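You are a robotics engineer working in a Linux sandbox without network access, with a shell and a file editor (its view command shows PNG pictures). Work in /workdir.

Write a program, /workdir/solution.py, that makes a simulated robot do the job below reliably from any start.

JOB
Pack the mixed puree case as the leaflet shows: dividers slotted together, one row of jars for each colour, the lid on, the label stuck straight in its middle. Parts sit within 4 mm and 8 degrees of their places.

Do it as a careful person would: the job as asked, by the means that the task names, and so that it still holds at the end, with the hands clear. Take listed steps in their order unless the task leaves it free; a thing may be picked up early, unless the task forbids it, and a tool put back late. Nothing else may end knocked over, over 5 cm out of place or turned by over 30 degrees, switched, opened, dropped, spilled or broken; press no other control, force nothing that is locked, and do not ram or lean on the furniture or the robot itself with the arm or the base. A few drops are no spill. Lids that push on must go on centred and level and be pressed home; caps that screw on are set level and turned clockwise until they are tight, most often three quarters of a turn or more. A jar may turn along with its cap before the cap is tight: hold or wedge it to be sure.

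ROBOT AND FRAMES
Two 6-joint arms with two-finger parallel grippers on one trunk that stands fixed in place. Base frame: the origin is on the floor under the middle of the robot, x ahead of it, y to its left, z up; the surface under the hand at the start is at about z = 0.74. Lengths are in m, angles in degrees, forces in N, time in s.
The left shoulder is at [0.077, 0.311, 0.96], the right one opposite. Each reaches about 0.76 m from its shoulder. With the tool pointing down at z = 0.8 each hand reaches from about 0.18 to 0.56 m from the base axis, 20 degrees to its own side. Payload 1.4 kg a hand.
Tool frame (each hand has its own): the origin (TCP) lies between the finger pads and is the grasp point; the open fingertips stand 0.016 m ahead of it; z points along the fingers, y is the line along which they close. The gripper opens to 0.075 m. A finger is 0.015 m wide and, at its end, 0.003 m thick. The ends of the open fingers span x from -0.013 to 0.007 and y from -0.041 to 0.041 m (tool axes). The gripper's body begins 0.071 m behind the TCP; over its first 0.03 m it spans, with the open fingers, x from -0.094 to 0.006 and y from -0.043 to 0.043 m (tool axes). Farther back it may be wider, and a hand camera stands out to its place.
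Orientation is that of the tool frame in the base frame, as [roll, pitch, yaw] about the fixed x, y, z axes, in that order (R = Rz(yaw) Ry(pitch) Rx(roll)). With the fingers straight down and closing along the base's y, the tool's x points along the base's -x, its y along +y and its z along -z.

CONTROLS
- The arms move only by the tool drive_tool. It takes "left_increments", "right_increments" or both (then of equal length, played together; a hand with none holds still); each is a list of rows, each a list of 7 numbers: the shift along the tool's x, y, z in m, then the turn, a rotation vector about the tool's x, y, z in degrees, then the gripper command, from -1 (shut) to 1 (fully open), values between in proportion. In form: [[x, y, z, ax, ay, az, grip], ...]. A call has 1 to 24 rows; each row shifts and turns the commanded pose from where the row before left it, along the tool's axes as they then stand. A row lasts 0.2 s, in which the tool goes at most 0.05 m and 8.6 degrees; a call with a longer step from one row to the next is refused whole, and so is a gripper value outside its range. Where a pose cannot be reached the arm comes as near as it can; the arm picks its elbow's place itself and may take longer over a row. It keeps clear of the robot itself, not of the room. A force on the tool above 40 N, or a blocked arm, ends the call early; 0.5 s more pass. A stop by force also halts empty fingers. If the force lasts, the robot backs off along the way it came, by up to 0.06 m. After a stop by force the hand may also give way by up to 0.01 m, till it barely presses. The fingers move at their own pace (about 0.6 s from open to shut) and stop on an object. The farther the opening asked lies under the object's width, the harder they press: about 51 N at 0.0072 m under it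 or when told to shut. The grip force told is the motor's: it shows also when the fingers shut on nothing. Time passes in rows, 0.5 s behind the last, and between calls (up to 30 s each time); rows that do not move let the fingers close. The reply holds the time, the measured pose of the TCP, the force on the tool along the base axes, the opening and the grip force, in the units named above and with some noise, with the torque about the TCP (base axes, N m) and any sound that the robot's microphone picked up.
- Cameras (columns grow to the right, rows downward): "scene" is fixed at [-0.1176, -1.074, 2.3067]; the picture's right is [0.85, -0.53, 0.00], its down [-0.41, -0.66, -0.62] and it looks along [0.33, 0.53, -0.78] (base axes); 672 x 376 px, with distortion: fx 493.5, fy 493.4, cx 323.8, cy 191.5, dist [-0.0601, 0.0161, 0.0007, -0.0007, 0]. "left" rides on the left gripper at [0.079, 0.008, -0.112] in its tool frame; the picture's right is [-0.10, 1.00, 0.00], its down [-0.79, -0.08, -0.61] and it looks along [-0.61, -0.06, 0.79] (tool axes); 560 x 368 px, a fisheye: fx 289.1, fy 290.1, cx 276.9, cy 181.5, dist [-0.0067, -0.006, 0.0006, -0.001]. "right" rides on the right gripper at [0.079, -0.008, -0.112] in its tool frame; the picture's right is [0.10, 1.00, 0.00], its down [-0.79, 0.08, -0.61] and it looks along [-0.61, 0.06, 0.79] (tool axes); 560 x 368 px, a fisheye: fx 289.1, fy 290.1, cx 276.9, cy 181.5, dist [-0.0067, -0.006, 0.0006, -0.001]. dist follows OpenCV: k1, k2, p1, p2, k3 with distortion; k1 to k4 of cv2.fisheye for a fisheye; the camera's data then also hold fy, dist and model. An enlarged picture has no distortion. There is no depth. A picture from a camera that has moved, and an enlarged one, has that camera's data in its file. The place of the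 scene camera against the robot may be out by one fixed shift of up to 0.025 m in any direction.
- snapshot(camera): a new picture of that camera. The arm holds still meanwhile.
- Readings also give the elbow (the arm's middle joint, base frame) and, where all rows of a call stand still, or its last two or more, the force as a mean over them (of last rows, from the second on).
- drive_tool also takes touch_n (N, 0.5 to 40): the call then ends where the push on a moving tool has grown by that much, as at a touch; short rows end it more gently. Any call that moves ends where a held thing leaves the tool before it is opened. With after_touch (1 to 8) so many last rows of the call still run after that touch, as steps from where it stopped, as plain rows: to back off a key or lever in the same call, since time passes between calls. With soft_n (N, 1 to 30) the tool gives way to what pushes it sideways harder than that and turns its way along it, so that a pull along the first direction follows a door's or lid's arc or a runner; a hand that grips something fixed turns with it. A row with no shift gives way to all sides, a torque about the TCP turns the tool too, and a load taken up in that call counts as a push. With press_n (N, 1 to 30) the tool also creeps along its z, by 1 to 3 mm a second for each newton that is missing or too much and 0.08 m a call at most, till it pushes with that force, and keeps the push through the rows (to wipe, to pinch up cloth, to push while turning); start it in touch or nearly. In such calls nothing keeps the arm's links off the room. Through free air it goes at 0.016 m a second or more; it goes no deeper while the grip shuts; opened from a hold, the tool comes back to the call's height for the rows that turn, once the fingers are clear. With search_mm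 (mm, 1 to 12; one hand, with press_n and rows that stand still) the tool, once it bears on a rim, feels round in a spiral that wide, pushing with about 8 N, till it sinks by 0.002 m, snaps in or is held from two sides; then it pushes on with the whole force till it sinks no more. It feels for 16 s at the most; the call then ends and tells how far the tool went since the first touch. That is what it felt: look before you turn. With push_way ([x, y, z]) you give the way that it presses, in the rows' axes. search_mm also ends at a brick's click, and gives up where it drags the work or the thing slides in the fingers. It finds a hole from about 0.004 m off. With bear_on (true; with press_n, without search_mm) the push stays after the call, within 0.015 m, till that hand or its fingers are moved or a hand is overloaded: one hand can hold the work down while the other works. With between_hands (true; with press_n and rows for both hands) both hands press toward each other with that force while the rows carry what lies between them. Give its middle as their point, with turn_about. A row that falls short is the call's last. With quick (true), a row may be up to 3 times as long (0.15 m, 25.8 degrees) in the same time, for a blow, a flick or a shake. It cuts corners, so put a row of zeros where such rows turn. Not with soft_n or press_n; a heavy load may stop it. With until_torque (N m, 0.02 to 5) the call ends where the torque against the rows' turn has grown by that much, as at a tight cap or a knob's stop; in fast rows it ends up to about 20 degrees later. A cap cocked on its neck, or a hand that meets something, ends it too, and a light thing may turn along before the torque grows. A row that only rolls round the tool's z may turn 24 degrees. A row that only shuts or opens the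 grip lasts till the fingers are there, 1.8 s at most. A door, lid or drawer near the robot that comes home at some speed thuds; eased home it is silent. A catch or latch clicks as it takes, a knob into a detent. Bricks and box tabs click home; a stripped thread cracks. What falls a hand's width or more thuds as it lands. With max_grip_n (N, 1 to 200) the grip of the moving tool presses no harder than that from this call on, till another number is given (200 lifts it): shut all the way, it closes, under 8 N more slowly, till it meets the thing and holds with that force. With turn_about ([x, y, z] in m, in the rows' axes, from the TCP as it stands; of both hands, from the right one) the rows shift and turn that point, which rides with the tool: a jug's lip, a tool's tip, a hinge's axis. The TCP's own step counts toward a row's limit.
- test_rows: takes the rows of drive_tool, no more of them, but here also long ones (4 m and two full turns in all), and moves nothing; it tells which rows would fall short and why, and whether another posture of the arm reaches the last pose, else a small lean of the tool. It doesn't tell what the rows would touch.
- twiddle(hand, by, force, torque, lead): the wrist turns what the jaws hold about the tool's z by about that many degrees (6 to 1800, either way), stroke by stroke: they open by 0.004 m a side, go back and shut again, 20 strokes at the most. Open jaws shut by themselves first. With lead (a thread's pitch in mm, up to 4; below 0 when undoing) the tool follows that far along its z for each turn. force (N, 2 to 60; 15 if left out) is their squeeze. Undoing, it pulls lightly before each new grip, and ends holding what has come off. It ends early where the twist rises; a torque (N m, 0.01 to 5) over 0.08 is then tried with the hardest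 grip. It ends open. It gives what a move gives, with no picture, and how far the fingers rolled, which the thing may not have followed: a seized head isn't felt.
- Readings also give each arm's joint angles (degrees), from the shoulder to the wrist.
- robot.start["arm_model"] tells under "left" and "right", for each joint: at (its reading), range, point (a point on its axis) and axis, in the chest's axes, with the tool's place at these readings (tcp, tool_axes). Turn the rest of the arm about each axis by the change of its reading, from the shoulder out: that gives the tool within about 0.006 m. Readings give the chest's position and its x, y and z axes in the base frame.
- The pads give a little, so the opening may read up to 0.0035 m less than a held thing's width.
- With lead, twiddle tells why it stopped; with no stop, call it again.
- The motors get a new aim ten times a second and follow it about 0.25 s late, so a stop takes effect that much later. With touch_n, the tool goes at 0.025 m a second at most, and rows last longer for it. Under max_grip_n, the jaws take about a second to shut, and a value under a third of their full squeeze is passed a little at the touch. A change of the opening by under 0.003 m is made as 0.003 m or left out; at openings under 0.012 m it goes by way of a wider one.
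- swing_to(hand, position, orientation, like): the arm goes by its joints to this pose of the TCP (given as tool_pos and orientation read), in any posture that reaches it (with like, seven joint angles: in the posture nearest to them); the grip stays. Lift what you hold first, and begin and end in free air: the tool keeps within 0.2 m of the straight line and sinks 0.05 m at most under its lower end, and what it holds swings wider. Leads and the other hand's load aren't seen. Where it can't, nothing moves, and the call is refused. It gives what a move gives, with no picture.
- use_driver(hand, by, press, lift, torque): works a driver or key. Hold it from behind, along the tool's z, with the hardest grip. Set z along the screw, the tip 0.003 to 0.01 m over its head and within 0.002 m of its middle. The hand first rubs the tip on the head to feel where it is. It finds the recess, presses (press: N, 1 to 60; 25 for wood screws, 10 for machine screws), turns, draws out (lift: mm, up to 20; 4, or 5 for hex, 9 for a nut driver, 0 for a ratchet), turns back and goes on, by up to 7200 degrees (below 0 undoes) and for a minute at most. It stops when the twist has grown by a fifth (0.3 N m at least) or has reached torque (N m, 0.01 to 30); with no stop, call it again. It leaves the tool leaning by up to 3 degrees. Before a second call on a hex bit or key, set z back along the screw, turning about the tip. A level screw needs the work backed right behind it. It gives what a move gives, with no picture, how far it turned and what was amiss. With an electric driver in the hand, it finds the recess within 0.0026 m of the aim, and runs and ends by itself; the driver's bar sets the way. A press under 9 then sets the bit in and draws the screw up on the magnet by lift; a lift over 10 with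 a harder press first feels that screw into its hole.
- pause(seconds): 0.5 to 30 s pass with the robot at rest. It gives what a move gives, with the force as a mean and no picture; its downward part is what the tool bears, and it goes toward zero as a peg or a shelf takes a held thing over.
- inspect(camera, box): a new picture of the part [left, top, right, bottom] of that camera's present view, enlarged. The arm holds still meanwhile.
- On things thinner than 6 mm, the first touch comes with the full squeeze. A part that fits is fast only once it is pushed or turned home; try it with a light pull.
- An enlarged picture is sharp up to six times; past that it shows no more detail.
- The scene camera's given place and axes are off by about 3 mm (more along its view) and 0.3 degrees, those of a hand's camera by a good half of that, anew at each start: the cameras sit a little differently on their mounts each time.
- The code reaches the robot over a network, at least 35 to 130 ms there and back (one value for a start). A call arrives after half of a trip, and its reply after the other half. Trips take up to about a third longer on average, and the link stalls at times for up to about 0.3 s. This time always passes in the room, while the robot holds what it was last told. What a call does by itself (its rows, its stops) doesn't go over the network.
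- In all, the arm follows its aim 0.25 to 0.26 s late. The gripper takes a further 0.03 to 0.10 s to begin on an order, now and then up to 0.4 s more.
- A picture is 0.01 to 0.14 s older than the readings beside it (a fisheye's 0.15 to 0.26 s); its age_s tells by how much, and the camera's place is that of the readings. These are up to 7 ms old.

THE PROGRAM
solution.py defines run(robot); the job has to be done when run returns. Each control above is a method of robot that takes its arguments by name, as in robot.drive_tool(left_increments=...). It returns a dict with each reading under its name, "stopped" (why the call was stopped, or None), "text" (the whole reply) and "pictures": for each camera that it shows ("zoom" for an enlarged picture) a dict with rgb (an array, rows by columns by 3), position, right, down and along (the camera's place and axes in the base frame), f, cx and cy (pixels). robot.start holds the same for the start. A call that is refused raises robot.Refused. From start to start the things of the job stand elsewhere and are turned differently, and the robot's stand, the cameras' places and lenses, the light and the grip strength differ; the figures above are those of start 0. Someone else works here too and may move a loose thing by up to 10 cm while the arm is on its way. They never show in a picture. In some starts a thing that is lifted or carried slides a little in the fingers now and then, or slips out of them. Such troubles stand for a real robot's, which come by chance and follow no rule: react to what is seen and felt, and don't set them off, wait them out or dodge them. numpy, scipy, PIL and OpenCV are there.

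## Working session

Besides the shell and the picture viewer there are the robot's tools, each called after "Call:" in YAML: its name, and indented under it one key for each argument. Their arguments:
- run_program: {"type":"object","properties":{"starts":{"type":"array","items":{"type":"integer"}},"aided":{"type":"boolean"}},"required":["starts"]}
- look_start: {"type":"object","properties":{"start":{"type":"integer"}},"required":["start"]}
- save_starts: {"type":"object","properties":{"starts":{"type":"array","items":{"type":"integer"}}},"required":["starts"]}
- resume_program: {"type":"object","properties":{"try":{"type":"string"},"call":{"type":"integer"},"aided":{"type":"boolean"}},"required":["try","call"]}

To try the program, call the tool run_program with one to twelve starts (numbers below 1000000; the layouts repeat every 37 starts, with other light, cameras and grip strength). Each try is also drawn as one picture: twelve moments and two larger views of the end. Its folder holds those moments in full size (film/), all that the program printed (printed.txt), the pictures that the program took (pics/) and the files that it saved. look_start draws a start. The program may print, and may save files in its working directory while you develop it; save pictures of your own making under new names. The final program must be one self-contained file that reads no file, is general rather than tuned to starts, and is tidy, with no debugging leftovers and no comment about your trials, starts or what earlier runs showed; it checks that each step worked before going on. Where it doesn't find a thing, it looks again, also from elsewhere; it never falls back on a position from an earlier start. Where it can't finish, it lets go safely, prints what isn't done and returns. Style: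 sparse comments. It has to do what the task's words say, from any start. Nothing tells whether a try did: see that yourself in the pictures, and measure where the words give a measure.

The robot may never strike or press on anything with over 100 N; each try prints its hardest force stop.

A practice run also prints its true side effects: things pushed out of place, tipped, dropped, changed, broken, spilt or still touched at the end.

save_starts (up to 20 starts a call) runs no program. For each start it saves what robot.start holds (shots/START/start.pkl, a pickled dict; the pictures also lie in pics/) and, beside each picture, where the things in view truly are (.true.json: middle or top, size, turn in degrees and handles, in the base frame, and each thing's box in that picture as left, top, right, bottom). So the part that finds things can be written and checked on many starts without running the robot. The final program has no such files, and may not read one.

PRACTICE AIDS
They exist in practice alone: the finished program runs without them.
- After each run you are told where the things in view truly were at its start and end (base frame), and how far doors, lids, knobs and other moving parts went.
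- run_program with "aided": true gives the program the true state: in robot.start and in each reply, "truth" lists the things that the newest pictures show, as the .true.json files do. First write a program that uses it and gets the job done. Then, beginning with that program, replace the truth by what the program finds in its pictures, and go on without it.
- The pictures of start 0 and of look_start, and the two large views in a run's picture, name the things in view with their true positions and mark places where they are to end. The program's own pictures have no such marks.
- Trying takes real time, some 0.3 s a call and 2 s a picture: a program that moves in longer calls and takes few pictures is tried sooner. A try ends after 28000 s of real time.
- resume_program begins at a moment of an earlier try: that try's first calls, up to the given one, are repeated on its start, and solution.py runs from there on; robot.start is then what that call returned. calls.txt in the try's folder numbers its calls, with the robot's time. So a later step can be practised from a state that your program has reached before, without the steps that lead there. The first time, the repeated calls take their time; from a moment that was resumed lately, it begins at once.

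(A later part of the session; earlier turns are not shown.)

Call:
run_program:
  starts: [192,229,160,161,162,163,164,166,167,168,169,170]

```text
start 192: the program ran to its end; ended at 1626 s after 1055 calls; force stops 0; side effects: none; picture: runs/085_start192/film.png
truly, at the start (base frame, m): puree case middle [0.356, -0.059, 0.777], turned -176.0 degrees; long divider strip middle [0.263, -0.35, 0.772], turned -79.0 degrees; long divider strip middle [0.293, -0.345, 0.772], turned -79.0 degrees; short divider strip middle [0.322, -0.339, 0.773], turned -79.0 degrees; short divider strip middle [0.352, -0.333, 0.773], turned -79.0 degrees; short divider strip middle [0.381, -0.328, 0.773], turned -79.0 degrees; puree jar middle [0.476, 0.328, 0.774], turned 78.0 degrees; puree jar middle [0.359, 0.448, 0.774], turned -79.0 degrees; puree jar middle [0.307, 0.211, 0.774], turned -81.0 degrees; puree jar middle [0.568, -0.131, 0.774], turned -127.0 degrees; puree jar middle [0.263, 0.385, 0.774], turned 118.0 degrees; puree jar middle [0.317, 0.13, 0.774], turned -134.0 degrees; puree jar middle [0.465, 0.235, 0.774], turned 43.0 degrees; puree jar middle [0.539, 0.063, 0.774], turned 12.0 degrees; puree jar middle [0.456, 0.452, 0.774], turned -152.0 degrees; puree jar middle [0.385, 0.351, 0.774], turned -159.0 degrees
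truly, at the end (base frame, m): puree case middle [0.356, -0.029, 0.777], turned 160.0 degrees; case lid middle [0.358, -0.028, 0.804], turned -20.0 degrees; case label middle [0.358, -0.028, 0.818], turned 161.0 degrees; strip holder middle [0.325, -0.339, 0.752], turned -79.0 degrees; nozzle cap middle [0.352, 0.675, 0.749], turned -55.0 degrees; lid rest middle [0.542, -0.33, 0.767], turned -93.0 degrees; nozzle cap middle [0.282, 0.715, 0.749], turned -95.0 degrees; nozzle cap middle [0.352, 0.76, 0.749], turned -75.0 degrees; label feeder middle [0.614, 0.329, 0.777], turned -98.0 degrees; nozzle cap middle [0.282, 0.8, 0.749], turned -115.0 degrees

start 229: the program ran to its end; ended at 1578 s after 1062 calls; force stops 0; side effects: none; picture: runs/085_start229/film.png
truly, at the start (base frame, m): puree case middle [0.356, -0.059, 0.777], turned -176.0 degrees; long divider strip middle [0.263, -0.35, 0.772], turned -79.0 degrees; long divider strip middle [0.293, -0.345, 0.772], turned -79.0 degrees; short divider strip middle [0.322, -0.339, 0.773], turned -79.0 degrees; short divider strip middle [0.352, -0.333, 0.773], turned -79.0 degrees; short divider strip middle [0.381, -0.327, 0.773], turned -79.0 degrees; puree jar middle [0.476, 0.328, 0.774], turned 78.0 degrees; puree jar middle [0.359, 0.449, 0.774], turned -79.0 degrees; puree jar middle [0.307, 0.211, 0.774], turned -81.0 degrees; puree jar middle [0.568, -0.131, 0.774], turned -127.0 degrees; puree jar middle [0.263, 0.385, 0.774], turned 118.0 degrees; puree jar middle [0.317, 0.13, 0.774], turned -134.0 degrees; puree jar middle [0.465, 0.235, 0.774], turned 43.0 degrees; puree jar middle [0.539, 0.063, 0.774], turned 12.0 degrees; puree jar middle [0.455, 0.453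, 0.774], turned -152.0 degrees; puree jar middle [0.385, 0.351, 0.774], turned -159.0 degrees
truly, at the end (base frame, m): puree case middle [0.357, -0.029, 0.777], turned 160.0 degrees; case lid middle [0.358, -0.028, 0.804], turned -20.0 degrees; case label middle [0.358, -0.028, 0.818], turned 160.0 degrees; strip holder middle [0.325, -0.338, 0.752], turned -79.0 degrees; nozzle cap middle [0.352, 0.675, 0.749], turned -55.0 degrees; lid rest middle [0.542, -0.33, 0.767], turned -93.0 degrees; nozzle cap middle [0.282, 0.715, 0.749], turned -95.0 degrees; nozzle cap middle [0.352, 0.76, 0.749], turned -75.0 degrees; label feeder middle [0.614, 0.329, 0.777], turned -98.0 degrees; nozzle cap middle [0.282, 0.8, 0.749], turned -115.0 degrees

start 160: the program ran to its end; ended at 1794 s after 1159 calls; force stops 0; side effects: none; picture: runs/085_start160/film.png
truly, at the start (base frame, m): puree case middle [0.456, -0.093, 0.777], turned -95.0 degrees; long divider strip middle [0.294, -0.389, 0.772], turned -91.0 degrees; long divider strip middle [0.324, -0.39, 0.772], turned -91.0 degrees; short divider strip middle [0.354, -0.39, 0.773], turned -91.0 degrees; short divider strip middle [0.384, -0.39, 0.773], turned -91.0 degrees; short divider strip middle [0.414, -0.391, 0.773], turned -91.0 degrees; puree jar middle [0.302, 0.212, 0.774], turned -59.0 degrees; puree jar middle [0.369, 0.111, 0.774], turned 0.0 degrees; puree jar middle [0.31, -0.202, 0.774], turned 112.0 degrees; puree jar middle [0.487, 0.088, 0.774], turned 74.0 degrees; puree jar middle [0.494, 0.27, 0.774], turned -101.0 degrees; puree jar middle [0.324, 0.303, 0.774], turned 178.0 degrees; puree jar middle [0.314, 0.402, 0.774], turned 62.0 degrees; puree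 jar middle [0.27, -0.057, 0.774], turned -152.0 degrees; puree jar middle [0.414, 0.441, 0.774], turned -102.0 degrees; puree jar middle [0.633, 0.065, 0.774], turned 88.0 degrees
truly, at the end (base frame, m): puree case middle [0.463, -0.123, 0.777], turned -73.0 degrees; case lid middle [0.462, -0.124, 0.804], turned -73.0 degrees; case label middle [0.462, -0.123, 0.818], turned -73.0 degrees; strip holder middle [0.355, -0.39, 0.752], turned -91.0 degrees; nozzle cap middle [0.332, 0.615, 0.749], turned -95.0 degrees; nozzle cap middle [0.402, 0.575, 0.749], turned -55.0 degrees; lid rest middle [0.542, -0.472, 0.767], turned -89.0 degrees; nozzle cap middle [0.402, 0.66, 0.749], turned -75.0 degrees; nozzle cap middle [0.332, 0.7, 0.749], turned -115.0 degrees

start 161: the program ran to its end; ended at 1860 s after 1155 calls; force stops 0; side effects: none; picture: runs/085_start161/film.png
truly, at the start (base frame, m): puree case middle [0.584, -0.188, 0.777], turned -97.0 degrees; long divider strip middle [0.394, -0.468, 0.772], turned -86.0 degrees; long divider strip middle [0.424, -0.466, 0.772], turned -86.0 degrees; short divider strip middle [0.454, -0.464, 0.773], turned -86.0 degrees; short divider strip middle [0.484, -0.461, 0.773], turned -86.0 degrees; short divider strip middle [0.514, -0.459, 0.773], turned -86.0 degrees; puree jar middle [0.541, 0.273, 0.774], turned 27.0 degrees; puree jar middle [0.428, 0.363, 0.774], turned -132.0 degrees; puree jar middle [0.511, 0.099, 0.774], turned 173.0 degrees; puree jar middle [0.409, -0.258, 0.774], turned -125.0 degrees; puree jar middle [0.429, 0.235, 0.774], turned 24.0 degrees; puree jar middle [0.639, 0.189, 0.774], turned 114.0 degrees; puree jar middle [0.416, 0.15, 0.774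], turned 80.0 degrees; puree jar middle [0.404, -0.03, 0.774], turned 144.0 degrees; puree jar middle [0.746, 0.341, 0.774], turned 53.0 degrees; puree jar middle [0.594, 0.075, 0.774], turned -173.0 degrees
truly, at the end (base frame, m): puree case middle [0.466, -0.188, 0.777], turned -73.0 degrees; case lid middle [0.466, -0.187, 0.804], turned -74.0 degrees; case label middle [0.467, -0.187, 0.818], turned -74.0 degrees; strip holder middle [0.454, -0.464, 0.752], turned -86.0 degrees; nozzle cap middle [0.432, 0.565, 0.749], turned -95.0 degrees; nozzle cap middle [0.502, 0.525, 0.749], turned -55.0 degrees; nozzle cap middle [0.432, 0.65, 0.749], turned -115.0 degrees; nozzle cap middle [0.502, 0.61, 0.749], turned -75.0 degrees; lid rest middle [0.643, -0.475, 0.767], turned -90.0 degrees

start 162: the program ran to its end; ended at 1633 s after 1095 calls; force stops 0; side effects: none; picture: runs/085_start162/film.png
truly, at the start (base frame, m): puree case middle [0.401, -0.051, 0.777], turned -88.0 degrees; long divider strip middle [0.24, -0.299, 0.772], turned -100.0 degrees; long divider strip middle [0.269, -0.304, 0.772], turned -100.0 degrees; short divider strip middle [0.299, -0.309, 0.773], turned -100.0 degrees; short divider strip middle [0.328, -0.315, 0.773], turned -100.0 degrees; short divider strip middle [0.358, -0.32, 0.773], turned -100.0 degrees; puree jar middle [0.432, 0.235, 0.774], turned -135.0 degrees; puree jar middle [0.337, 0.395, 0.774], turned -156.0 degrees; puree jar middle [0.287, 0.53, 0.774], turned -69.0 degrees; puree jar middle [0.248, -0.021, 0.774], turned 36.0 degrees; puree jar middle [0.393, 0.507, 0.774], turned 81.0 degrees; puree jar middle [0.605, 0.104, 0.774], turned -173.0 degrees; puree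 jar middle [0.342, 0.314, 0.774], turned 10.0 degrees; puree jar middle [0.272, 0.166, 0.774], turned -146.0 degrees; puree jar middle [0.447, 0.347, 0.774], turned 121.0 degrees; puree jar middle [0.487, 0.492, 0.774], turned 0.0 degrees
truly, at the end (base frame, m): puree case middle [0.435, -0.047, 0.777], turned -63.0 degrees; case lid middle [0.435, -0.046, 0.804], turned -64.0 degrees; case label middle [0.436, -0.047, 0.818], turned -64.0 degrees; strip holder middle [0.304, -0.31, 0.752], turned -100.0 degrees; nozzle cap middle [0.352, 0.675, 0.749], turned -55.0 degrees; lid rest middle [0.52, -0.356, 0.767], turned -79.0 degrees; nozzle cap middle [0.282, 0.715, 0.749], turned -95.0 degrees; nozzle cap middle [0.352, 0.76, 0.749], turned -75.0 degrees; nozzle cap middle [0.282, 0.8, 0.749], turned -115.0 degrees; label feeder middle [0.629, 0.354, 0.777], turned -98.0 degrees

start 163: the program ran to its end; ended at 1755 s after 1123 calls; force stops 0; side effects: none; picture: runs/085_start163/film.png
truly, at the start (base frame, m): puree case middle [0.547, -0.121, 0.777], turned -93.0 degrees; long divider strip middle [0.419, -0.418, 0.772], turned -99.0 degrees; long divider strip middle [0.449, -0.422, 0.772], turned -99.0 degrees; short divider strip middle [0.478, -0.427, 0.773], turned -99.0 degrees; short divider strip middle [0.508, -0.432, 0.773], turned -99.0 degrees; short divider strip middle [0.538, -0.436, 0.773], turned -99.0 degrees; puree jar middle [0.474, 0.239, 0.774], turned 95.0 degrees; puree jar middle [0.586, 0.118, 0.774], turned 11.0 degrees; puree jar middle [0.406, 0.394, 0.774], turned 118.0 degrees; puree jar middle [0.676, 0.085, 0.774], turned 173.0 degrees; puree jar middle [0.395, 0.269, 0.774],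 turned 90.0 degrees; puree jar middle [0.695, -0.021, 0.774], turned -105.0 degrees; puree jar middle [0.508, 0.42, 0.774], turned -14.0 degrees; puree jar middle [0.401, -0.197, 0.774], turned -155.0 degrees; puree jar middle [0.615, 0.29, 0.774], turned 53.0 degrees; puree jar middle [0.399, 0.116, 0.774], turned -54.0 degrees
truly, at the end (base frame, m): puree case middle [0.533, -0.098, 0.777], turned -94.0 degrees; case lid middle [0.535, -0.098, 0.804], turned -94.0 degrees; case label middle [0.534, -0.099, 0.818], turned -93.0 degrees; strip holder middle [0.478, -0.427, 0.752], turned -99.0 degrees; nozzle cap middle [0.432, 0.615, 0.749], turned -95.0 degrees; nozzle cap middle [0.502, 0.575, 0.749], turned -55.0 degrees; nozzle cap middle [0.502, 0.66, 0.749], turned -75.0 degrees

start 164: the program ran to its end; ended at 1657 s after 1080 calls; force stops 0; side effects: none; picture: runs/085_start164/film.png
truly, at the start (base frame, m): puree case middle [0.499, -0.128, 0.777], turned -86.0 degrees; long divider strip middle [0.339, -0.388, 0.772], turned -92.0 degrees; long divider strip middle [0.369, -0.389, 0.772], turned -92.0 degrees; short divider strip middle [0.399, -0.39, 0.773], turned -92.0 degrees; short divider strip middle [0.429, -0.391, 0.773], turned -92.0 degrees; short divider strip middle [0.459, -0.392, 0.773], turned -92.0 degrees; puree jar middle [0.552, 0.279, 0.774], turned -173.0 degrees; puree jar middle [0.65, 0.036, 0.774], turned 43.0 degrees; puree jar middle [0.35, 0.153, 0.774], turned 67.0 degrees; puree jar middle [0.35, -0.061, 0.774], turned 29.0 degrees; puree jar middle [0.452, 0.412, 0.774], turned -61.0 degrees; puree jar middle [0.556, 0.149, 0.774], turned 161.0 degrees; puree jar middle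 [0.391, 0.254, 0.774], turned 145.0 degrees; puree jar middle [0.659, -0.096, 0.774], turned 154.0 degrees; puree jar middle [0.58, 0.418, 0.774], turned 10.0 degrees; puree jar middle [0.432, 0.1, 0.774], turned -78.0 degrees
truly, at the end (base frame, m): puree case middle [0.549, -0.129, 0.777], turned -109.0 degrees; case lid middle [0.55, -0.129, 0.804], turned -109.0 degrees; case label middle [0.55, -0.13, 0.818], turned -108.0 degrees; strip holder middle [0.401, -0.39, 0.752], turned -92.0 degrees; nozzle cap middle [0.382, 0.615, 0.749], turned -95.0 degrees; nozzle cap middle [0.452, 0.575, 0.749], turned -55.0 degrees; nozzle cap middle [0.382, 0.7, 0.749], turned -115.0 degrees; nozzle cap middle [0.452, 0.66, 0.749], turned -75.0 degrees; lid rest middle [0.628, -0.46, 0.767], turned -70.0 degrees

start 166: the program ran to its end; ended at 1676 s after 1070 calls; force stops 0; side effects: none; picture: runs/085_start166/film.png
truly, at the start (base frame, m): puree case middle [0.446, -0.048, 0.777], turned 176.0 degrees; long divider strip middle [0.342, -0.352, 0.772], turned -91.0 degrees; long divider strip middle [0.372, -0.353, 0.772], turned -91.0 degrees; short divider strip middle [0.402, -0.353, 0.773], turned -91.0 degrees; short divider strip middle [0.432, -0.354, 0.773], turned -91.0 degrees; short divider strip middle [0.462, -0.355, 0.773], turned -91.0 degrees; puree jar middle [0.405, 0.458, 0.774], turned 167.0 degrees; puree jar middle [0.573, 0.237, 0.774], turned 67.0 degrees; puree jar middle [0.633, 0.121, 0.774], turned -12.0 degrees; puree jar middle [0.634, -0.108, 0.774], turned -100.0 degrees; puree jar middle [0.361, 0.369, 0.774], turned -123.0 degrees; puree jar middle [0.49, 0.212, 0.774], turned -168.0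 degrees; puree jar middle [0.529, 0.367, 0.774], turned -13.0 degrees; puree jar middle [0.369, 0.109, 0.774], turned 51.0 degrees; puree jar middle [0.665, 0.434, 0.774], turned 13.0 degrees; puree jar middle [0.377, 0.205, 0.774], turned -125.0 degrees
truly, at the end (base frame, m): puree case middle [0.447, -0.049, 0.777], turned 175.0 degrees; case lid middle [0.447, -0.049, 0.804], turned -6.0 degrees; case label middle [0.446, -0.047, 0.818], turned 175.0 degrees; strip holder middle [0.404, -0.353, 0.752], turned -91.0 degrees; nozzle cap middle [0.382, 0.665, 0.749], turned -95.0 degrees; nozzle cap middle [0.382, 0.75, 0.749], turned -115.0 degrees; lid rest middle [0.613, -0.387, 0.767], turned -81.0 degrees

start 167: the program ran to its end; ended at 1989 s after 1213 calls; force stops 0; side effects: none; picture: runs/085_start167/film.png
truly, at the start (base frame, m): puree case middle [0.505, -0.121, 0.777], turned 177.0 degrees; long divider strip middle [0.287, -0.369, 0.772], turned -95.0 degrees; long divider strip middle [0.316, -0.372, 0.772], turned -95.0 degrees; short divider strip middle [0.346, -0.375, 0.773], turned -95.0 degrees; short divider strip middle [0.376, -0.378, 0.773], turned -95.0 degrees; short divider strip middle [0.406, -0.38, 0.773], turned -95.0 degrees; puree jar middle [0.412, 0.293, 0.774], turned -167.0 degrees; puree jar middle [0.502, 0.327, 0.774], turned 103.0 degrees; puree jar middle [0.313, -0.135, 0.774], turned -41.0 degrees; puree jar middle [0.312, -0.012, 0.774], turned 101.0 degrees; puree jar middle [0.322, 0.301, 0.774], turned -143.0 degrees; puree jar middle [0.392, 0.495, 0.774], turned 44.0 degrees; puree jar middle [0.615, 0.398, 0.774], turned 95.0 degrees; puree jar middle [0.31,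 0.136, 0.774], turned 5.0 degrees; puree jar middle [0.394, 0.399, 0.774], turned 150.0 degrees; puree jar middle [0.511, 0.156, 0.774], turned -169.0 degrees
truly, at the end (base frame, m): puree case middle [0.477, -0.021, 0.777], turned 176.0 degrees; case lid middle [0.479, -0.021, 0.804], turned -4.0 degrees; case label middle [0.479, -0.02, 0.818], turned 177.0 degrees; strip holder middle [0.35, -0.375, 0.752], turned -96.0 degrees; nozzle cap middle [0.402, 0.625, 0.749], turned -55.0 degrees; nozzle cap middle [0.332, 0.665, 0.749], turned -95.0 degrees; lid rest middle [0.574, -0.402, 0.767], turned -105.0 degrees; nozzle cap middle [0.402, 0.71, 0.749], turned -75.0 degrees; nozzle cap middle [0.332, 0.75, 0.749], turned -115.0 degrees

start 168: the program ran to its end; ended at 2369 s after 1337 calls; force stops 0; side effects: none; picture: runs/085_start168/film.png
truly, at the start (base frame, m): puree case middle [0.482, -0.04, 0.777], turned -101.0 degrees; long divider strip middle [0.423, -0.306, 0.772], turned -102.0 degrees; long divider strip middle [0.452, -0.312, 0.772], turned -102.0 degrees; short divider strip middle [0.482, -0.318, 0.773], turned -102.0 degrees; short divider strip middle [0.511, -0.324, 0.773], turned -102.0 degrees; short divider strip middle [0.54, -0.33, 0.773], turned -102.0 degrees; puree jar middle [0.545, 0.521, 0.774], turned 83.0 degrees; puree jar middle [0.71, 0.104, 0.774], turned 57.0 degrees; puree jar middle [0.466, 0.515, 0.774], turned 91.0 degrees; puree jar middle [0.721, -0.01, 0.774], turned -9.0 degrees; puree jar middle [0.392, 0.433, 0.774], turned -84.0 degrees; puree jar middle [0.515, 0.185, 0.774], turned 70.0 degrees; puree jar middle [0.668, 0.488, 0.774], turned -85.0 degrees;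 puree jar middle [0.421, 0.165, 0.774], turned -159.0 degrees; puree jar middle [0.572, 0.396, 0.774], turned -75.0 degrees; puree jar middle [0.511, 0.298, 0.774], turned 89.0 degrees
truly, at the end (base frame, m): puree case middle [0.463, -0.042, 0.777], turned -99.0 degrees; long divider strip middle [0.491, -0.046, 0.77], turned -99.0 degrees; long divider strip middle [0.434, -0.038, 0.77], turned -99.0 degrees; short divider strip middle [0.463, -0.042, 0.769], turned 171.0 degrees; short divider strip middle [0.472, 0.014, 0.769], turned 171.0 degrees; puree jar middle [0.402, -0.062, 0.778], turned 27.0 degrees; puree jar middle [0.392, -0.118, 0.778], turned 28.0 degrees; puree jar middle [0.411, -0.005, 0.778], turned 36.0 degrees; puree jar middle [0.419, 0.053, 0.778], turned -18.0 degrees; puree jar middle [0.532, 0.033, 0.778], turned -142.0 degrees; case lid middle [0.478, -0.054, 0.826], turned -104.0 degrees; case label middle [0.745, 0.346, 0.815], turned -75.0 degrees; strip holder middle [0.481, -0.318, 0.752], turned -102.0 degrees; nozzle cap middle [0.432, 0.715, 0.749], turned -95.0 degrees; nozzle cap middle [0.502, 0.675, 0.749], turned -55.0 degrees
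Not done: lid, label. Gave up because the lid does not go home.

start 169: the program ran to its end; ended at 1725 s after 1104 calls; force stops 0; side effects: none; picture: runs/085_start169/film.png
truly, at the start (base frame, m): puree case middle [0.438, -0.078, 0.777], turned 98.0 degrees; long divider strip middle [0.33, -0.365, 0.772], turned -90.0 degrees; long divider strip middle [0.36, -0.365, 0.772], turned -90.0 degrees; short divider strip middle [0.39, -0.365, 0.773], turned -90.0 degrees; short divider strip middle [0.42, -0.366, 0.773], turned -90.0 degrees; short divider strip middle [0.45, -0.366, 0.773], turned -90.0 degrees; puree jar middle [0.637, 0.171, 0.774], turned -120.0 degrees; puree jar middle [0.661, 0.049, 0.774], turned -110.0 degrees; puree jar middle [0.511, 0.408, 0.774], turned 74.0 degrees; puree jar middle [0.468, 0.146, 0.774], turned -141.0 degrees; puree jar middle [0.336, 0.386, 0.774], turned -178.0 degrees; puree jar middle [0.552, 0.138, 0.774], turned -166.0 degrees; puree jar middle [0.536, 0.263, 0.774], turned 80.0 degrees; puree jar middle [0.371, 0.119, 0.774], turned 58.0 degrees; puree jar middle [0.339, 0.255, 0.774], turned -68.0 degrees; puree jar middle [0.38, 0.464, 0.774], turned 39.0 degrees
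truly, at the end (base frame, m): puree case middle [0.441, -0.079, 0.777], turned 98.0 degrees; case lid middle [0.44, -0.078, 0.804], turned -82.0 degrees; case label middle [0.439, -0.078, 0.818], turned -84.0 degrees; strip holder middle [0.391, -0.366, 0.752], turned -91.0 degrees; lid rest middle [0.647, -0.403, 0.767], turned -112.0 degrees

start 170: the program ran to its end; ended at 1949 s after 1227 calls; force stops 0; side effects: none; picture: runs/085_start170/film.png
truly, at the start (base frame, m): puree case middle [0.447, -0.12, 0.777], turned -90.0 degrees; long divider strip middle [0.299, -0.397, 0.772], turned -89.0 degrees; long divider strip middle [0.329, -0.396, 0.772], turned -89.0 degrees; short divider strip middle [0.359, -0.395, 0.773], turned -89.0 degrees; short divider strip middle [0.389, -0.394, 0.773], turned -89.0 degrees; short divider strip middle [0.419, -0.394, 0.773], turned -89.0 degrees; puree jar middle [0.369, 0.323, 0.774], turned 16.0 degrees; puree jar middle [0.375, 0.113, 0.774], turned 15.0 degrees; puree jar middle [0.494, 0.246, 0.774], turned -176.0 degrees; puree jar middle [0.307, 0.031, 0.774], turned 157.0 degrees; puree jar middle [0.284, 0.314, 0.774], turned 44.0 degrees; puree jar middle [0.593, 0.058, 0.774], turned -72.0 degrees; puree jar middle [0.383, 0.235, 0.774], turned 135.0 degrees; puree jar middle [0.583, -0.121, 0.774], turned 99.0 degrees; puree jar middle [0.578, 0.408, 0.774], turned -176.0 degrees; puree jar middle [0.288, 0.184, 0.774], turned -24.0 degrees
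truly, at the end (base frame, m): puree case middle [0.546, -0.16, 0.777], turned -105.0 degrees; case lid middle [0.547, -0.162, 0.804], turned -105.0 degrees; case label middle [0.546, -0.163, 0.818], turned -104.0 degrees; strip holder middle [0.361, -0.395, 0.752], turned -89.0 degrees; nozzle cap middle [0.402, 0.575, 0.749], turned -55.0 degrees; nozzle cap middle [0.402, 0.66, 0.749], turned -75.0 degrees; lid rest middle [0.561, -0.466, 0.767], turned -80.0 degrees
```

```bash
cd /workdir; grep -n " note " runs/085_start168/log.txt | cut -c1-200; echo; grep -c " note trouble" runs/085_start*/log.txt; cat src/lid.py
```

```text
174:#19/45 note slide right (0.4751 -0.0446 0.7400|[ 0.   0.  78.9]) (0.5358 -0.0444 0.7400|[ 0.   0.  78.9]) (-0.0111 0.0860 0.0736|[180.  40. 180.])
388:#74/363 note caught purple jar 1 0.06782 [ 0. -1.]
401:#74/380 note caught purple jar 1 0.06952 [-1.3 -4.2]
584:#105/610 note caught green jar 2 0.04741 [1. 0.]
592:#105/622 note caught green jar 2 0.04737 [ 3.8 -2. ]
782:#136/869 note trouble there is no way to bring the orange jar 1 to its cell
847:#151/906 note slide right (0.5331 -0.0478 0.7400|[ 0.   0.  80.4]) (0.4532 -0.0472 0.7400|[ 0.   0.  80.4]) (-0.0054 0.0860 0.0771|[180.  16. 180.])
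882:#162/966 note strain 1.839
883:#162/966 note lid plan (0.6240 -0.4196 0.7701|[ 0.   0.  16.5]) [  0. -90.  24.  12.]
912:#169/1002 note trouble the lid is not seen on the case
935:#175/1060 note trouble the lid does not go home
952:#180/1116 note trouble the lid does not go home
969:#185/1172 note trouble the lid does not go home
1001:#192/1224 note trouble the lid is not seen on the case
1018:#197/1280 note trouble the lid does not go home
1035:#202/1336 note trouble the lid does not go home

runs/085_start160/log.txt:1
runs/085_start161/log.txt:2
runs/085_start162/log.txt:0
runs/085_start163/log.txt:1
runs/085_start164/log.txt:1
runs/085_start166/log.txt:1
runs/085_start167/log.txt:3
runs/085_start168/log.txt:8
runs/085_start169/log.txt:2
runs/085_start170/log.txt:2
runs/085_start192/log.txt:1
runs/085_start229/log.txt:0


LID_DEEP, DIPS = .017, D([12, 18, 24, 30, 36, 42])
IN_GRIP = np.diag([.004, .004, .004, .09, .05, .05]) ** 2


def on_skirt(hinge, turn, roll, dip=0., half=Lid.H / 2):
    """The hand's pose with the skirt's lower edge on its lower finger, dipped about that edge."""
    return hinge @ pose(R=ry(dip) @ rz(turn)) @ pose([LID_DEEP, 0, half], pinch(0, 0, roll)) @ pose([.003, 0, -.016])


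def lid_grips():
    """Places on the skirt's lower edge (x points inward) with the hand's turn and roll there."""
    lid, body = Room([(pose(), Lid.solids[0])], [], []), hand_balls('right', 40)
    for k, (a, b) in enumerate([(Lid.B, Lid.A), (Lid.A, Lid.B)] * 2):
        places = np.linspace(.02 - b, b - .02, 2 * int(b / .03))
        for along, turn, roll in product(places, D(range(-45, 46, 15)), D([90, -90])):
            grip = pose(R=rz((k + 1) * np.pi / 2)) @ pose([-a, along, -Lid.H]), turn, roll
            if lid.gap(carry(on_skirt(*grip), body[body[:, 3] > 0]), -1) > .008:
                yield grip


def lid_jaws(dip):
    """The opening at which both fingers touch the level lid."""
    return (Lid.H + LID_DEEP * np.sin(dip)) / np.cos(dip)


def backed(T, by, up=0.):
    return shifted(T, [*-by * T[:2, 2] / np.hypot(*T[:2, 2]), up])


def lid_path(in_hand, turn, slope):
    """The hand's poses in the case's frame: beside it, over it, dipped, hooked, let down and drawn away."""
    corner = np.sign(inv(in_hand)[:2, 3])
    far = pose([*-corner * [Lid.A - Lid.WALL, Lid.B - Lid.WALL], -Lid.H])
    lean = rotmat(slope * np.r_[corner[::-1] * [Lid.A, -Lid.B], 0] / np.hypot(Lid.A, Lid.B))
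    poses = [turn @ pose([*-corner * np.add(Case.OUTER, out), Case.H + height], lean) @ inv(in_hand @ far)
             for height, out in ((.025, -.03), (.012, .005), (-.016, .005), (-.016, -.002), (-.025, -.002))]
    return np.array(poses + [backed(poses[-1], .035, .004)])


def lid_paths(in_hand):
    return [(turn, slope, lid_path(in_hand, turn, slope)) for slope in D([9, 11, 13, 16]) for turn in (pose(), HALF_TURN)]


class Closing(Jars):
    """Takes the lid by its edge, hooks the far corner on the case and lets it down."""

    def lid_put(self, paths, room, limit=99):
        """The easiest way to put the lid on: strain (about 1 if the arm is at ease), turn and slope."""
        arm, C, ways = self.right, self.where(self.case), []
        for turn, slope, path in paths:
            if self.reaches(arm, C @ path[4]):
                ease = [min(space / .14, (D(66) / (abs(q[4] - np.pi / 2) + .01)) ** 4,
                            (self.leeway(arm, BODY, fk(arm.hand, q), .036) - .003) / .012)
                        for q, space in map(arm.solve, C @ path)]
                ways.append((1 / max(min(*ease, D(11) / slope), .001) + slope, turn, slope, path))
        for strain, turn, slope, path in sorted(ways, key=lambda way: way[0]):
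            if strain < limit and all(self.allows(arm, room, T, .036, .001) for T in C @ path[::-1]):
                return strain, turn, slope
        return None

    def lid_approach(self, grip, dip):
        """The hand's poses: above and beside the skirt, level with it, round it."""
        L = self.where(self.lid)
        T, inward = L @ on_skirt(*grip, dip, lid_jaws(dip) / 2), (L @ grip[0])[:3, 0]
        return [shifted(T, [0, 0, up] - back * inward) for back, up in ((.03, .05), (.028, .002), (0, 0))]

    def lid_lift(self, grip, dip, slope):
        """The hand's poses that raise the lid's edge until the lid lies flat between the fingers."""
        poses = []
        for s in np.linspace(0, 1, 4):
            hinge = grip[0] @ pose([.16 * (1 - np.cos(s * slope)), 0, .16 * np.sin(s * slope)])
            G = on_skirt(hinge, *grip[1:], dip + s * (slope - dip), lid_jaws((1 - s) * dip) / 2)
            poses.append(self.where(self.lid) @ G)
        return poses + [raised(poses[-1], .05 + .1 * slope)]

    def lid_pick(self, room, grip):
        """The least dips of the hand for taking the lid by a grip and for carrying it off, or None."""
        for dip in DIPS:
            if all(self.allows(self.right, room, T, lid_jaws(dip) + .012, .002) for T in self.lid_approach(grip, dip)[::-1]):
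                for slope in DIPS:
                    if all(self.allows(self.right, room, T, .04, .002) for T in self.lid_lift(grip, dip, slope)):
                        return dip, slope
                return None
        return None

    def lid_holds(self):
        """The grips that the lid allows where it lies, with their paths to the case."""
        room = self.room(self.right, [self.lid, self.case, *self.strips, *self.jars], True)
        return [(grip, lid_paths(inv(on_skirt(*grip)))) for grip in lid_grips() if self.lid_pick(room, grip)]

    def lid_plans(self, holds, limit=99):
        """The ways to bring the lid: strain, grip and dips. A steep and skew pinch may turn the lid."""
        room = self.room(self.right, [self.lid], True)
        for grip, paths in holds:
            put = self.lid_put(paths, room, limit)
            dips = put and self.lid_pick(room, grip)
            if dips and (strain := max(put[0], sin(dips[0]) * sin(abs(grip[1])) / .13) + sum(dips) / 6) < limit:
                yield strain, grip, *dips

    def fetch_lid(self):
        arm = self.right
        self.park(self.left)
        arm.fingers(.075)
        self.stand(self.lid, self.where(self.lid), .002 if self.lid in self.standing else .01)
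        self.circle(arm, self.lid, [(20, 30, .28), (0, 40, .24)])
        plans = list(self.lid_plans(self.lid_holds())) or list(self.tight().lid_plans(self.tight().lid_holds()))
        if not plans:
            raise Trouble('there is no way to take the lid to the case')
        LOG('note', 'strain', min(plan[0] for plan in plans))
        self.lift_lid(*self.choose(plans))

    def lift_lid(self, grip, dip, slope):
        arm = self.right
        LOG('note', 'lid plan', self.where(self.lid) @ grip[0], np.degrees([*grip[1:], dip, slope]))
        arm.fingers(lid_jaws(dip) + .012)
        self.travel(arm, self.lid_approach(grip, dip)[0])
        self.last_look(arm, self.lid, .4)
        _, beside, T = self.lid_approach(grip, dip)
        arm.line(beside, .008)
        arm.settle(beside, .0015)
        arm.line(T, .004)
        arm.settle(T, .0015)
        try:
            if arm.fingers(0, 9, 5) < .022:
                raise Trouble('the fingers missed the lid')
        except Trouble:
            arm.fingers(lid_jaws(dip) + .012, rows=3)
            arm.line(beside, .008)
            raise
        LOG('pinched', arm.opening, lid_jaws(dip))
        path = self.lid_lift(grip, dip, slope)
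        arm.held, arm.in_hand, arm.came = self.lid, inv(on_skirt(*grip)), [beside] + path
        self.standing.remove(self.lid)
        for k in range(4):
            try:
                arm.through(path[1:-1] if k == 0 else path[-2:-1], .006)
                arm.fingers(0, 25, 3)
                return arm.line(path[-1], .01)
            except Trouble:
                if not arm.held:
                    arm.line(backed(arm.tool(), .035), .006)
                    self.stand(self.lid, self.where(self.lid), .01)
                    raise
        raise Trouble('the lid does not stay in the fingers')

    def return_lid(self):
        self.put_back(self.right)
        self.stand(self.lid, self.where(self.lid), .01)
        self.withdraw(self.right)
        self.right.fingers(.075)
        self.circle(self.right, self.lid, [(20, 30, .28)])
        self.park(self.right)

    def put_lid(self):
        arm, eye = self.right, self.left
        way = self.tight().lid_put(lid_paths(arm.in_hand), self.room(arm, alone=True))
        if not way:
            raise Trouble('the lid does not reach the case')

        def goal(k):
            return self.where(self.case) @ lid_path(arm.in_hand, *way[1:])[k]
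        corner = -np.sign(inv(arm.in_hand)[:3, 3]) * [Lid.A, Lid.B, 0]
        rise = .04 * self.reaches(arm, goal(0), .04)
        self.stand_by(eye, self.case, (0, 0, .12), (.32, 0, 42), lambda: [raised(goal(0), rise), goal(1), goal(4)])
        self.travel(arm, raised(goal(0), rise))
        shot = self.picture(eye)
        if not self.watch(arm, shot, self.lid, IN_GRIP) and self.troubles < 3:
            raise Trouble('the lid is not seen in the hand')
        rim = Case()
        rim.enough = 14
        if not self.check(shot, rim, .5, self.cover(arm)) and not self.troubles:
            raise Trouble('the case is not seen under the lid')
        try:
            arm.through([goal(0), goal(1)], .008)
            self.watch(arm, self.picture(eye), self.lid, IN_GRIP / 9)
            arm.settle(goal(1), .002, apply(arm.in_hand, corner))
            if np.linalg.norm(arm.miss(goal(1), apply(arm.in_hand, corner))[0]) > .01:
                raise Trouble('the lid is held back on its way')
            for k in (2, 3, 4):
                arm.line(goal(k), .003)
                LOG('lid', k, arm.miss(goal(k), apply(arm.in_hand, corner))[0] * 1e3, arm.miss(goal(k))[0] * 1e3)
            self.let_go(arm, .036)
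        finally:
            if not arm.held:
                self.lid.z = self.lid.level = TABLE + Case.H + Lid.WALL
                self.stand(self.lid, self.where(self.case), .003)
                self.lid_on = True
        arm.line(goal(5), .005)
        self.park(eye)
        self.withdraw(arm)

    def lid_corners(self):
        """Places near the corners of the lid, as it lies on the case."""
        arm = self.right
        arm.fingers(.075)
        for turn in (0, 30, -30):
            shot = self.look(arm, self.where(self.lid)[:3, 3], .28, turn, 25)
            spread = np.diag([.005, .005, .009, .06, .05, .03]) ** 2
            fit = fit_thing(shot, self.lid, inv(shot.camera()) @ raised(self.where(self.lid), .006), spread)
            LOG('lid on', fit)
            if fit and fit['share'] > .7:
                L = shot.camera() @ fit['T']
                self.stand(self.lid, L, .003)
                return apply(L, [[x, y, 0] for x in (-.1, .1) for y in (-.07, .07)])
            self.spot(self.lid, [shot])
        raise Trouble('the lid is not seen on the case')

    def seat_lid(self):
        """Work the lid down where it rides high, then press it home."""
        self.park(self.left)
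        for k in range(5):
            corners = self.lid_corners()
            middle, heights = corners.mean(0), corners[:, 2] - self.lid.z
            LOG('corners', heights * 1e3, (middle - self.where(self.case)[:3, 3])[:2] * 1e3)
            if heights.max() < .004:
                self.press([middle], .014)
                self.closed = self.lid_corners()[:, 2].max() < self.lid.z + .003
                if self.closed:
                    return
            else:
                high = corners[heights > heights.max() - .005].mean(0)
                drag = (self.where(self.case)[:3, 3] - middle + .14 * (high - middle)) * [1, 1, 0]
                lead = .007 * (1 + k + self.troubles)
                self.press([(high + middle) / 2], .007, unit(drag) * min(np.linalg.norm(drag) + lead, .06))
        raise Trouble('the lid does not go home')

    def close_case(self):
        if not self.lid_on:
            if not self.right.held:
                self.fetch_lid()
            self.put_lid()
        self.seat_lid()
```

View /workdir/runs/085_start168/film.png

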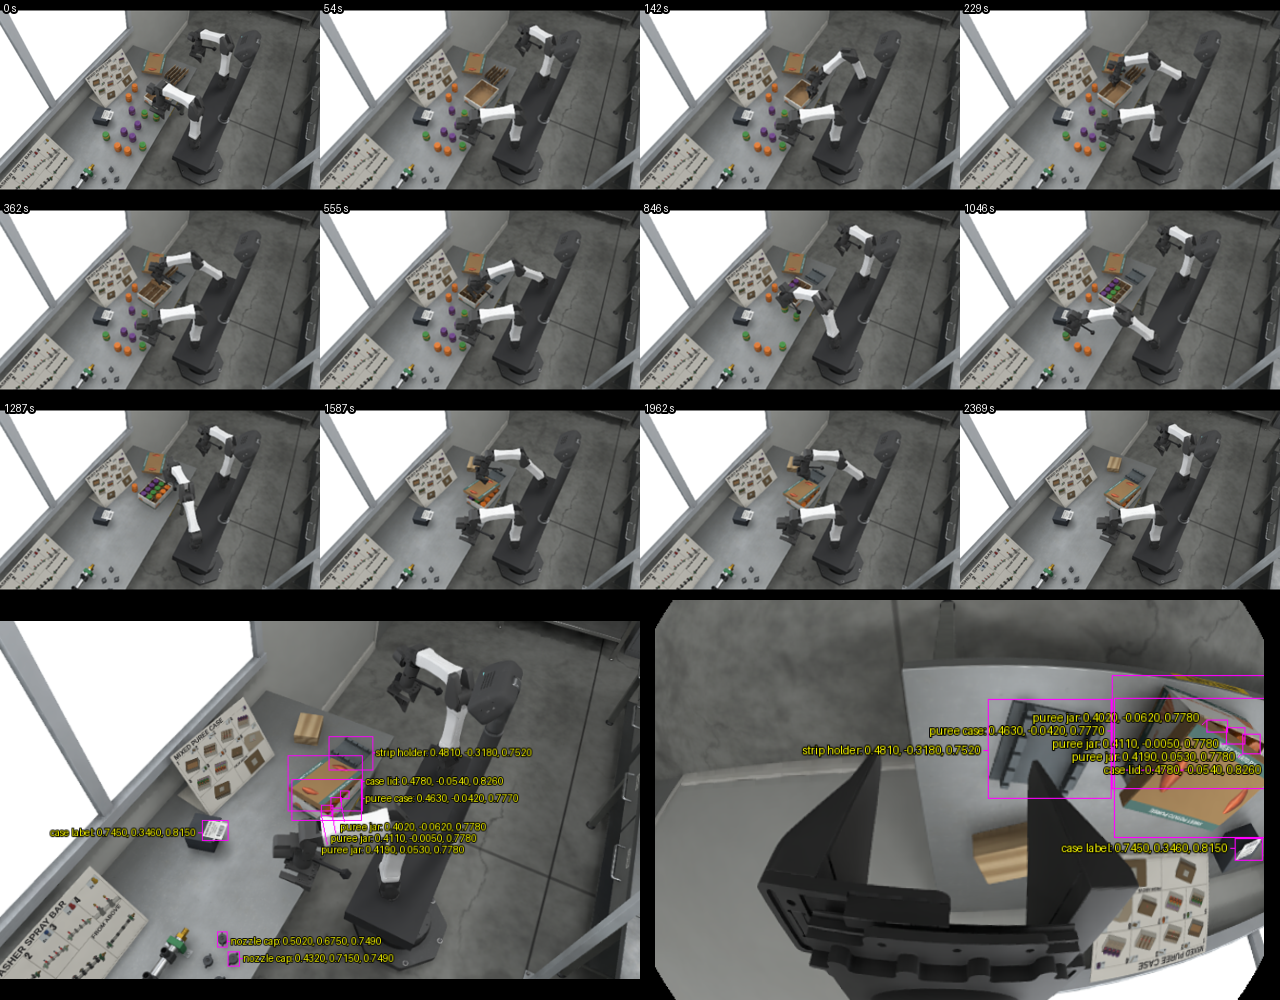

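```bash
cd /workdir; sed -n 883,1040p runs/085_start168/log.txt | cut -c1-210; grep -n "def press" -A42 src/*.py | cut -d- -f3- | cut -c1-140
```

```text
#162/966 note lid plan (0.6240 -0.4196 0.7701|[ 0.   0.  16.5]) [  0. -90.  24.  12.]
#163/970 check right lid n95/126 odd0.4
#163/974 pinched 0.036 0.03822
#163/978 outlook 0.7321 0.7321
#164/980 check left case n118/118 odd0.9
#165/983 watch lid n109/168 odd0.8
#165/983 check left case n50/77 odd0.5
#166/985 watch lid n113/181 odd0.4
#166/989 lid 2 [ 0.1 -1.  -9.7] [ 1.   0.8 -0.7]
#166/990 lid 3 [ -1.6   1.2 -10.7] [ 0.2  1.5 -3.4]
#166/991 lid 4 [ -5.3   1.3 -19.1] [-0.4 -0.4 -5.3]
#167/998 lid on None
#167/998 spot right lid n70/155 odd2.5 0.4325 (0.5110 -0.0500 0.8180|[ 0.  0. 70.])
#167/998 spot right lid n101/170 odd3.6 0.3932 (0.5020 -0.0740 0.8180|[ 0.  0. 70.])
#167/998 spot right lid n78/167 odd3.6 0.305 (0.4930 -0.0980 0.8180|[ 0.  0. 70.])
#167/998 spot right lid n70/162 odd3.9 0.302 (0.5200 -0.0260 0.8180|[ 0.  0. 70.])
#167/998 spot right lid None 0.2073 (0.4840 -0.1220 0.8180|[ 0.  0. 70.])
#168/1000 lid on None
#168/1000 spot right lid n94/140 odd4.7 0.4114 (0.5080 -0.0320 0.8180|[ 0.  0. 75.])
#168/1000 spot right lid n116/129 odd5.5 0.3644 (0.5050 -0.0560 0.8180|[ 0.  0. 70.])
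#168/1000 spot right lid n47/153 odd2.0 0.3161 (0.5140 -0.0080 0.8180|[ 0.  0. 75.])
#168/1000 spot right lid n102/119 odd4.9 0.3132 (0.4900 -0.1010 0.8180|[ 0.  0. 70.])
#168/1000 spot right lid None 0.2359 (0.5230 0.0160 0.8180|[ 0.  0. 75.])
#169/1002 lid on n95/172 odd4.5
#169/1002 spot right lid n96/169 odd2.4 0.4228 (0.5050 -0.0710 0.8180|[ 0.  0. 70.])
#169/1002 spot right lid n93/172 odd4.7 0.3987 (0.5140 -0.0470 0.8180|[ 0.  0. 70.])
#169/1002 spot right lid n87/166 odd4.4 0.3346 (0.4870 -0.1040 0.8180|[ 0.  0. 65.])
#169/1002 spot right lid None 0.279 (0.5230 -0.0230 0.8180|[ 0.  0. 70.])
#169/1002 spot right lid None 0.2389 (0.4840 -0.1280 0.8180|[ 0.  0. 70.])
#169/1002 note trouble the lid is not seen on the case
#169/1002 state 2
#170/1006 lid on n77/136 odd3.2
#170/1006 spot right lid n138/138 odd6.0 0.4189 (0.5020 -0.0650 0.8180|[ 0.  0. 70.])
#170/1006 spot right lid n72/135 odd3.1 0.3919 (0.5110 -0.0410 0.8180|[ 0.  0. 70.])
#170/1006 spot right lid n102/135 odd4.9 0.3023 (0.4870 -0.1040 0.8180|[ 0.  0. 70.])
#170/1006 spot right lid None 0.2481 (0.5200 -0.0170 0.8180|[ 0.  0. 70.])
#170/1006 spot right lid None 0.1589 (0.4780 -0.1280 0.8180|[ 0.  0. 70.])
#171/1008 lid on n115/115 odd5.2
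#171/1008 corners [-3.  18.8 13.7 35.5] [ 39.6 -41.3]
#171/1013 press [ 30.7 -49.1   4.4]
#172/1019 lid on n151/151 odd3.5
#172/1019 corners [-2.3 19.5 15.  36.8] [ 37.  -37.2]
#172/1024 press [ 33.4 -42.8   6.5]
#173/1030 lid on n151/151 odd3.4
#173/1030 corners [-1.6 20.  15.2 36.8] [ 35.9 -34.8]
#173/1035 press [ 36.  -49.7   6.4]
#174/1041 lid on n148/148 odd3.3
#174/1041 corners [-1.6 19.9 15.  36.4] [ 36.3 -35.3]
#174/1046 press [ 33.4 -44.4   4.8]
#175/1052 lid on n150/150 odd3.4
#175/1052 corners [-1.7 20.2 13.7 35.6] [ 34.8 -37.1]
#175/1057 press [ 33.8 -47.1   6.2]
#175/1060 note trouble the lid does not go home
#175/1060 state 2
#176/1064 lid on n149/149 odd3.2
#176/1064 corners [-1.9 19.4 14.  35.3] [ 34.8 -37.4]
#176/1069 press [ 34.3 -48.8   4.4]
#177/1075 lid on n149/149 odd3.3
#177/1075 corners [-1.6 20.  14.2 35.8] [ 35.1 -37.5]
#177/1080 press [ 32.4 -47.8   4.1]
#178/1086 lid on n149/149 odd3.3
#178/1086 corners [-0.4 20.8 15.  36.2] [ 34.  -33.8]
#178/1091 press [ 37.4 -50.7   5.4]
#179/1097 lid on n149/149 odd3.3
#179/1097 corners [-0.4 20.5 14.9 35.8] [ 33.1 -31.4]
#179/1102 press [ 35.3 -46.    5.2]
#180/1108 lid on n150/150 odd3.3
#180/1108 corners [ 0.1 20.5 15.5 35.9] [ 31.  -26.8]
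#180/1113 press [ 36.  -46.7   0.8]
#180/1116 note trouble the lid does not go home
#180/1116 state 2
#181/1120 lid on n147/147 odd3.2
#181/1120 corners [ 0.3 20.4 16.1 36.2] [ 30.4 -25. ]
#181/1125 press [ 31.7 -47.4   0.9]
#182/1131 lid on n150/150 odd3.4
#182/1131 corners [ 1.4 22.6 16.4 37.6] [ 29.3 -21.6]
#182/1136 press [ 35.9 -43.3   5.3]
#183/1142 lid on n150/150 odd3.8
#183/1142 corners [ 1.4 23.9 16.4 39. ] [ 28.2 -17. ]
#183/1147 press [ 43.  -43.2   6. ]
#184/1153 lid on n149/149 odd3.4
#184/1153 corners [ 1.3 21.2 17.7 37.5] [ 28.9 -17.1]
#184/1158 press [ 38.1 -40.1   5.2]
#185/1164 lid on n149/149 odd3.4
#185/1164 corners [ 1.8 21.3 18.5 38. ] [ 27.  -14.6]
#185/1169 press [ 43.1 -40.4   5.5]
#185/1172 note trouble the lid does not go home
#185/1172 state 2
#186/1176 lid on n148/148 odd3.2
#186/1176 corners [ 1.2 20.8 17.8 37.4] [ 27.  -15.2]
#186/1181 press [ 40.3 -40.6   4.9]
#187/1187 lid on n147/147 odd3.1
#187/1187 corners [24.6 22.9 23.4 21.7] [19.6 -6.2]
#187/1192 press [ 49.3 -18.9   0.1]
#188/1198 lid on n146/146 odd2.7
#188/1198 corners [23.8 21.9 22.7 20.8] [10.6 -1.8]
#188/1203 press [ 47.8 -12.6  -0.8]
#189/1209 lid on n145/145 odd3.6
#189/1209 corners [23.2 21.5 22.2 20.5] [-4.3  2.1]
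#189/1214 press [-53.5  22.4   5.5]
#190/1220 lid on None
#190/1220 spot right lid n66/123 odd1.5 0.4109 (0.4990 -0.0200 0.8180|[ 0.  0. 70.])
#190/1220 spot right lid n77/150 odd3.2 0.4105 (0.4810 -0.0680 0.8180|[ 0.  0. 75.])
#190/1220 spot right lid n78/150 odd2.9 0.3475 (0.4870 -0.0440 0.8180|[ 0.  0. 75.])
#190/1220 spot right lid None 0.2902 (0.5050 0.0040 0.8180|[ 0.  0. 70.])
#190/1220 spot right lid None 0.2726 (0.4750 -0.0920 0.8180|[ 0.  0. 75.])
#191/1222 lid on None
#191/1222 spot right lid n57/133 odd2.8 0.4539 (0.4870 -0.0080 0.8180|[ 0.  0. 75.])
#191/1222 spot right lid n126/126 odd5.0 0.3201 (0.4840 -0.0320 0.8180|[ 0.  0. 75.])
#191/1222 spot right lid n102/119 odd4.1 0.3182 (0.4780 -0.0740 0.8180|[ 0.  0. 75.])
#191/1222 spot right lid n76/160 odd4.7 0.3169 (0.4930 0.0160 0.8180|[ 0.  0. 75.])
#191/1222 spot right lid None 0.2129 (0.4990 0.0400 0.8180|[ 0.  0. 75.])
#192/1224 lid on n96/177 odd3.2
#192/1224 spot right lid n92/177 odd3.6 0.4328 (0.4990 -0.0200 0.8180|[ 0.  0. 75.])
#192/1224 spot right lid n160/169 odd5.3 0.4278 (0.4900 -0.0470 0.8180|[ 0.  0. 70.])
#192/1224 spot right lid n99/174 odd3.8 0.4014 (0.4810 -0.0740 0.8180|[ 0.  0. 70.])
#192/1224 spot right lid n91/177 odd3.9 0.3129 (0.5050 0.0040 0.8180|[ 0.  0. 75.])
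#192/1224 spot right lid n58/160 odd2.2 0.3115 (0.4780 -0.0980 0.8180|[ 0.  0. 75.])
#192/1224 note trouble the lid is not seen on the case
#192/1224 state 2
#193/1228 lid on n151/151 odd3.5
#193/1228 corners [ 1.9 17.6 17.  32.6] [ 27.6 -13.9]
#193/1233 press [ 41.8 -39.5   5.6]
#194/1239 lid on n149/149 odd2.8
#194/1239 corners [24.5 19.2 21.5 16.3] [21.1 -5.8]
#194/1244 press [ 54.8 -22.8   1.1]
#195/1250 lid on n145/145 odd3.0
#195/1250 corners [ 3.2 17.6 18.8 33.1] [15.4 -9.3]
#195/1255 press [ 37.6 -47.9   3.3]
#196/1261 lid on n150/150 odd2.7
#196/1261 corners [ 3.4 17.8 19.  33.4] [15.8 -9.7]
#196/1266 press [ 39.9 -42.6   7.6]
#197/1272 lid on n149/149 odd2.7
#197/1272 corners [ 3.6 18.  19.2 33.6] [16.7 -9.8]
#197/1277 press [ 40.  -43.9   8.3]
#197/1280 note trouble the lid does not go home
#197/1280 state 2
#198/1284 lid on n149/149 odd2.7
#198/1284 corners [ 3.2 17.9 18.9 33.6] [ 17.  -11.2]
#198/1289 press [ 39.8 -44.8   8.3]
#199/1295 lid on n150/150 odd2.7
#199/1295 corners [ 3.6 18.1 19.1 33.7] [ 17.6 -11.9]
#199/1300 press [ 38.5 -45.2   6.4]
#200/1306 lid on n147/147 odd2.7
#200/1306 corners [ 3.5 18.2 19.1 33.8] [ 18.1 -12.9]
#200/1311 press [ 41.  -44.8   8.7]
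#201/1317 lid on n148/148 odd2.7
#201/1317 corners [ 3.4 18.  19.1 33.7] [ 19.1 -13.3]
#201/1322 press [ 37.8 -43.5   5.7]
#202/1328 lid on n148/148 odd2.7
#202/1328 corners [ 3.4 18.  19.1 33.8] [ 19.3 -14.4]
#202/1333 press [ 37.9 -45.5   5.9]
#202/1336 note trouble the lid does not go home
src/bench.py:190:    def press(self, points, depth, drag=(0, 0, 0)):
        """Press on some points with shut fingers."""
        arm, poses = next(self.touches((self.right, self.left), points, depth), (None, None))
        if arm is None:
            raise Trouble('no hand reaches the place to press on')
        self.park(arm.partner)
        arm.fingers(0, 20)
        self.travel(arm, raised(poses[0], .03))
        for T in poses:
            arm.line(raised(T, .008), .008)
            arm.through([raised(T, -depth), shifted(raised(T, -depth), drag)], .003, 3)
            LOG('press', arm.miss(T, TOE[:3, 3])[0] * 1e3)
            arm.line(raised(arm.tool(), .01), .004)
        arm.line(raised(arm.tool(), .03), .008)
        arm.fingers(.075)

    def poise(self, arm, points, depth, room):
        """Hold shut fingers just over the first of some points that they get to; gives the pose that bears down there."""
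        ways = [T for P in points for _, (T,) in self.touches([arm], [P], depth)]
        T = next((T for margin in (.012, .002) for T in ways if self.allows(arm, room, T, 0, margin)), None)
        LOG('note', 'pin', T)
        if T is None:
            return arm.tool()
        arm.fingers(0, 20)
        self.travel(arm, raised(T, .03))
        arm.line(raised(T, .008), .008)
        arm.settle(raised(T, .006), .0015, TOE[:3, 3], 3)
        return raised(T, -depth)

    def travel(self, arm, T):
        """Go to a pose by the joints, round whatever is in the way."""
        if not arm.synced:
            arm.sync()
        (b, space), a, A = arm.solve(T), arm.link(), arm.tool()
        if space < -.05:
            raise Trouble('a pose is out of reach')
        room = self.room(arm)
        need = min(.02, self.gap(arm, room, a) - .002, self.gap(arm, room, b) - .002)
        yaw = (a[0] + b[0]) / 2
        hub = pose([.06 + .34 * np.cos(yaw), .3 * SIDE[arm.hand] + .34 * np.sin(yaw), .98], aim(yaw, .4))
        straight = [pose(A[:3, 3] + s * (T - A)[:3, 3], between(A, T, s)[:3, :3]) for s in np.arange(1, 7) / 7]

        def routes():
```

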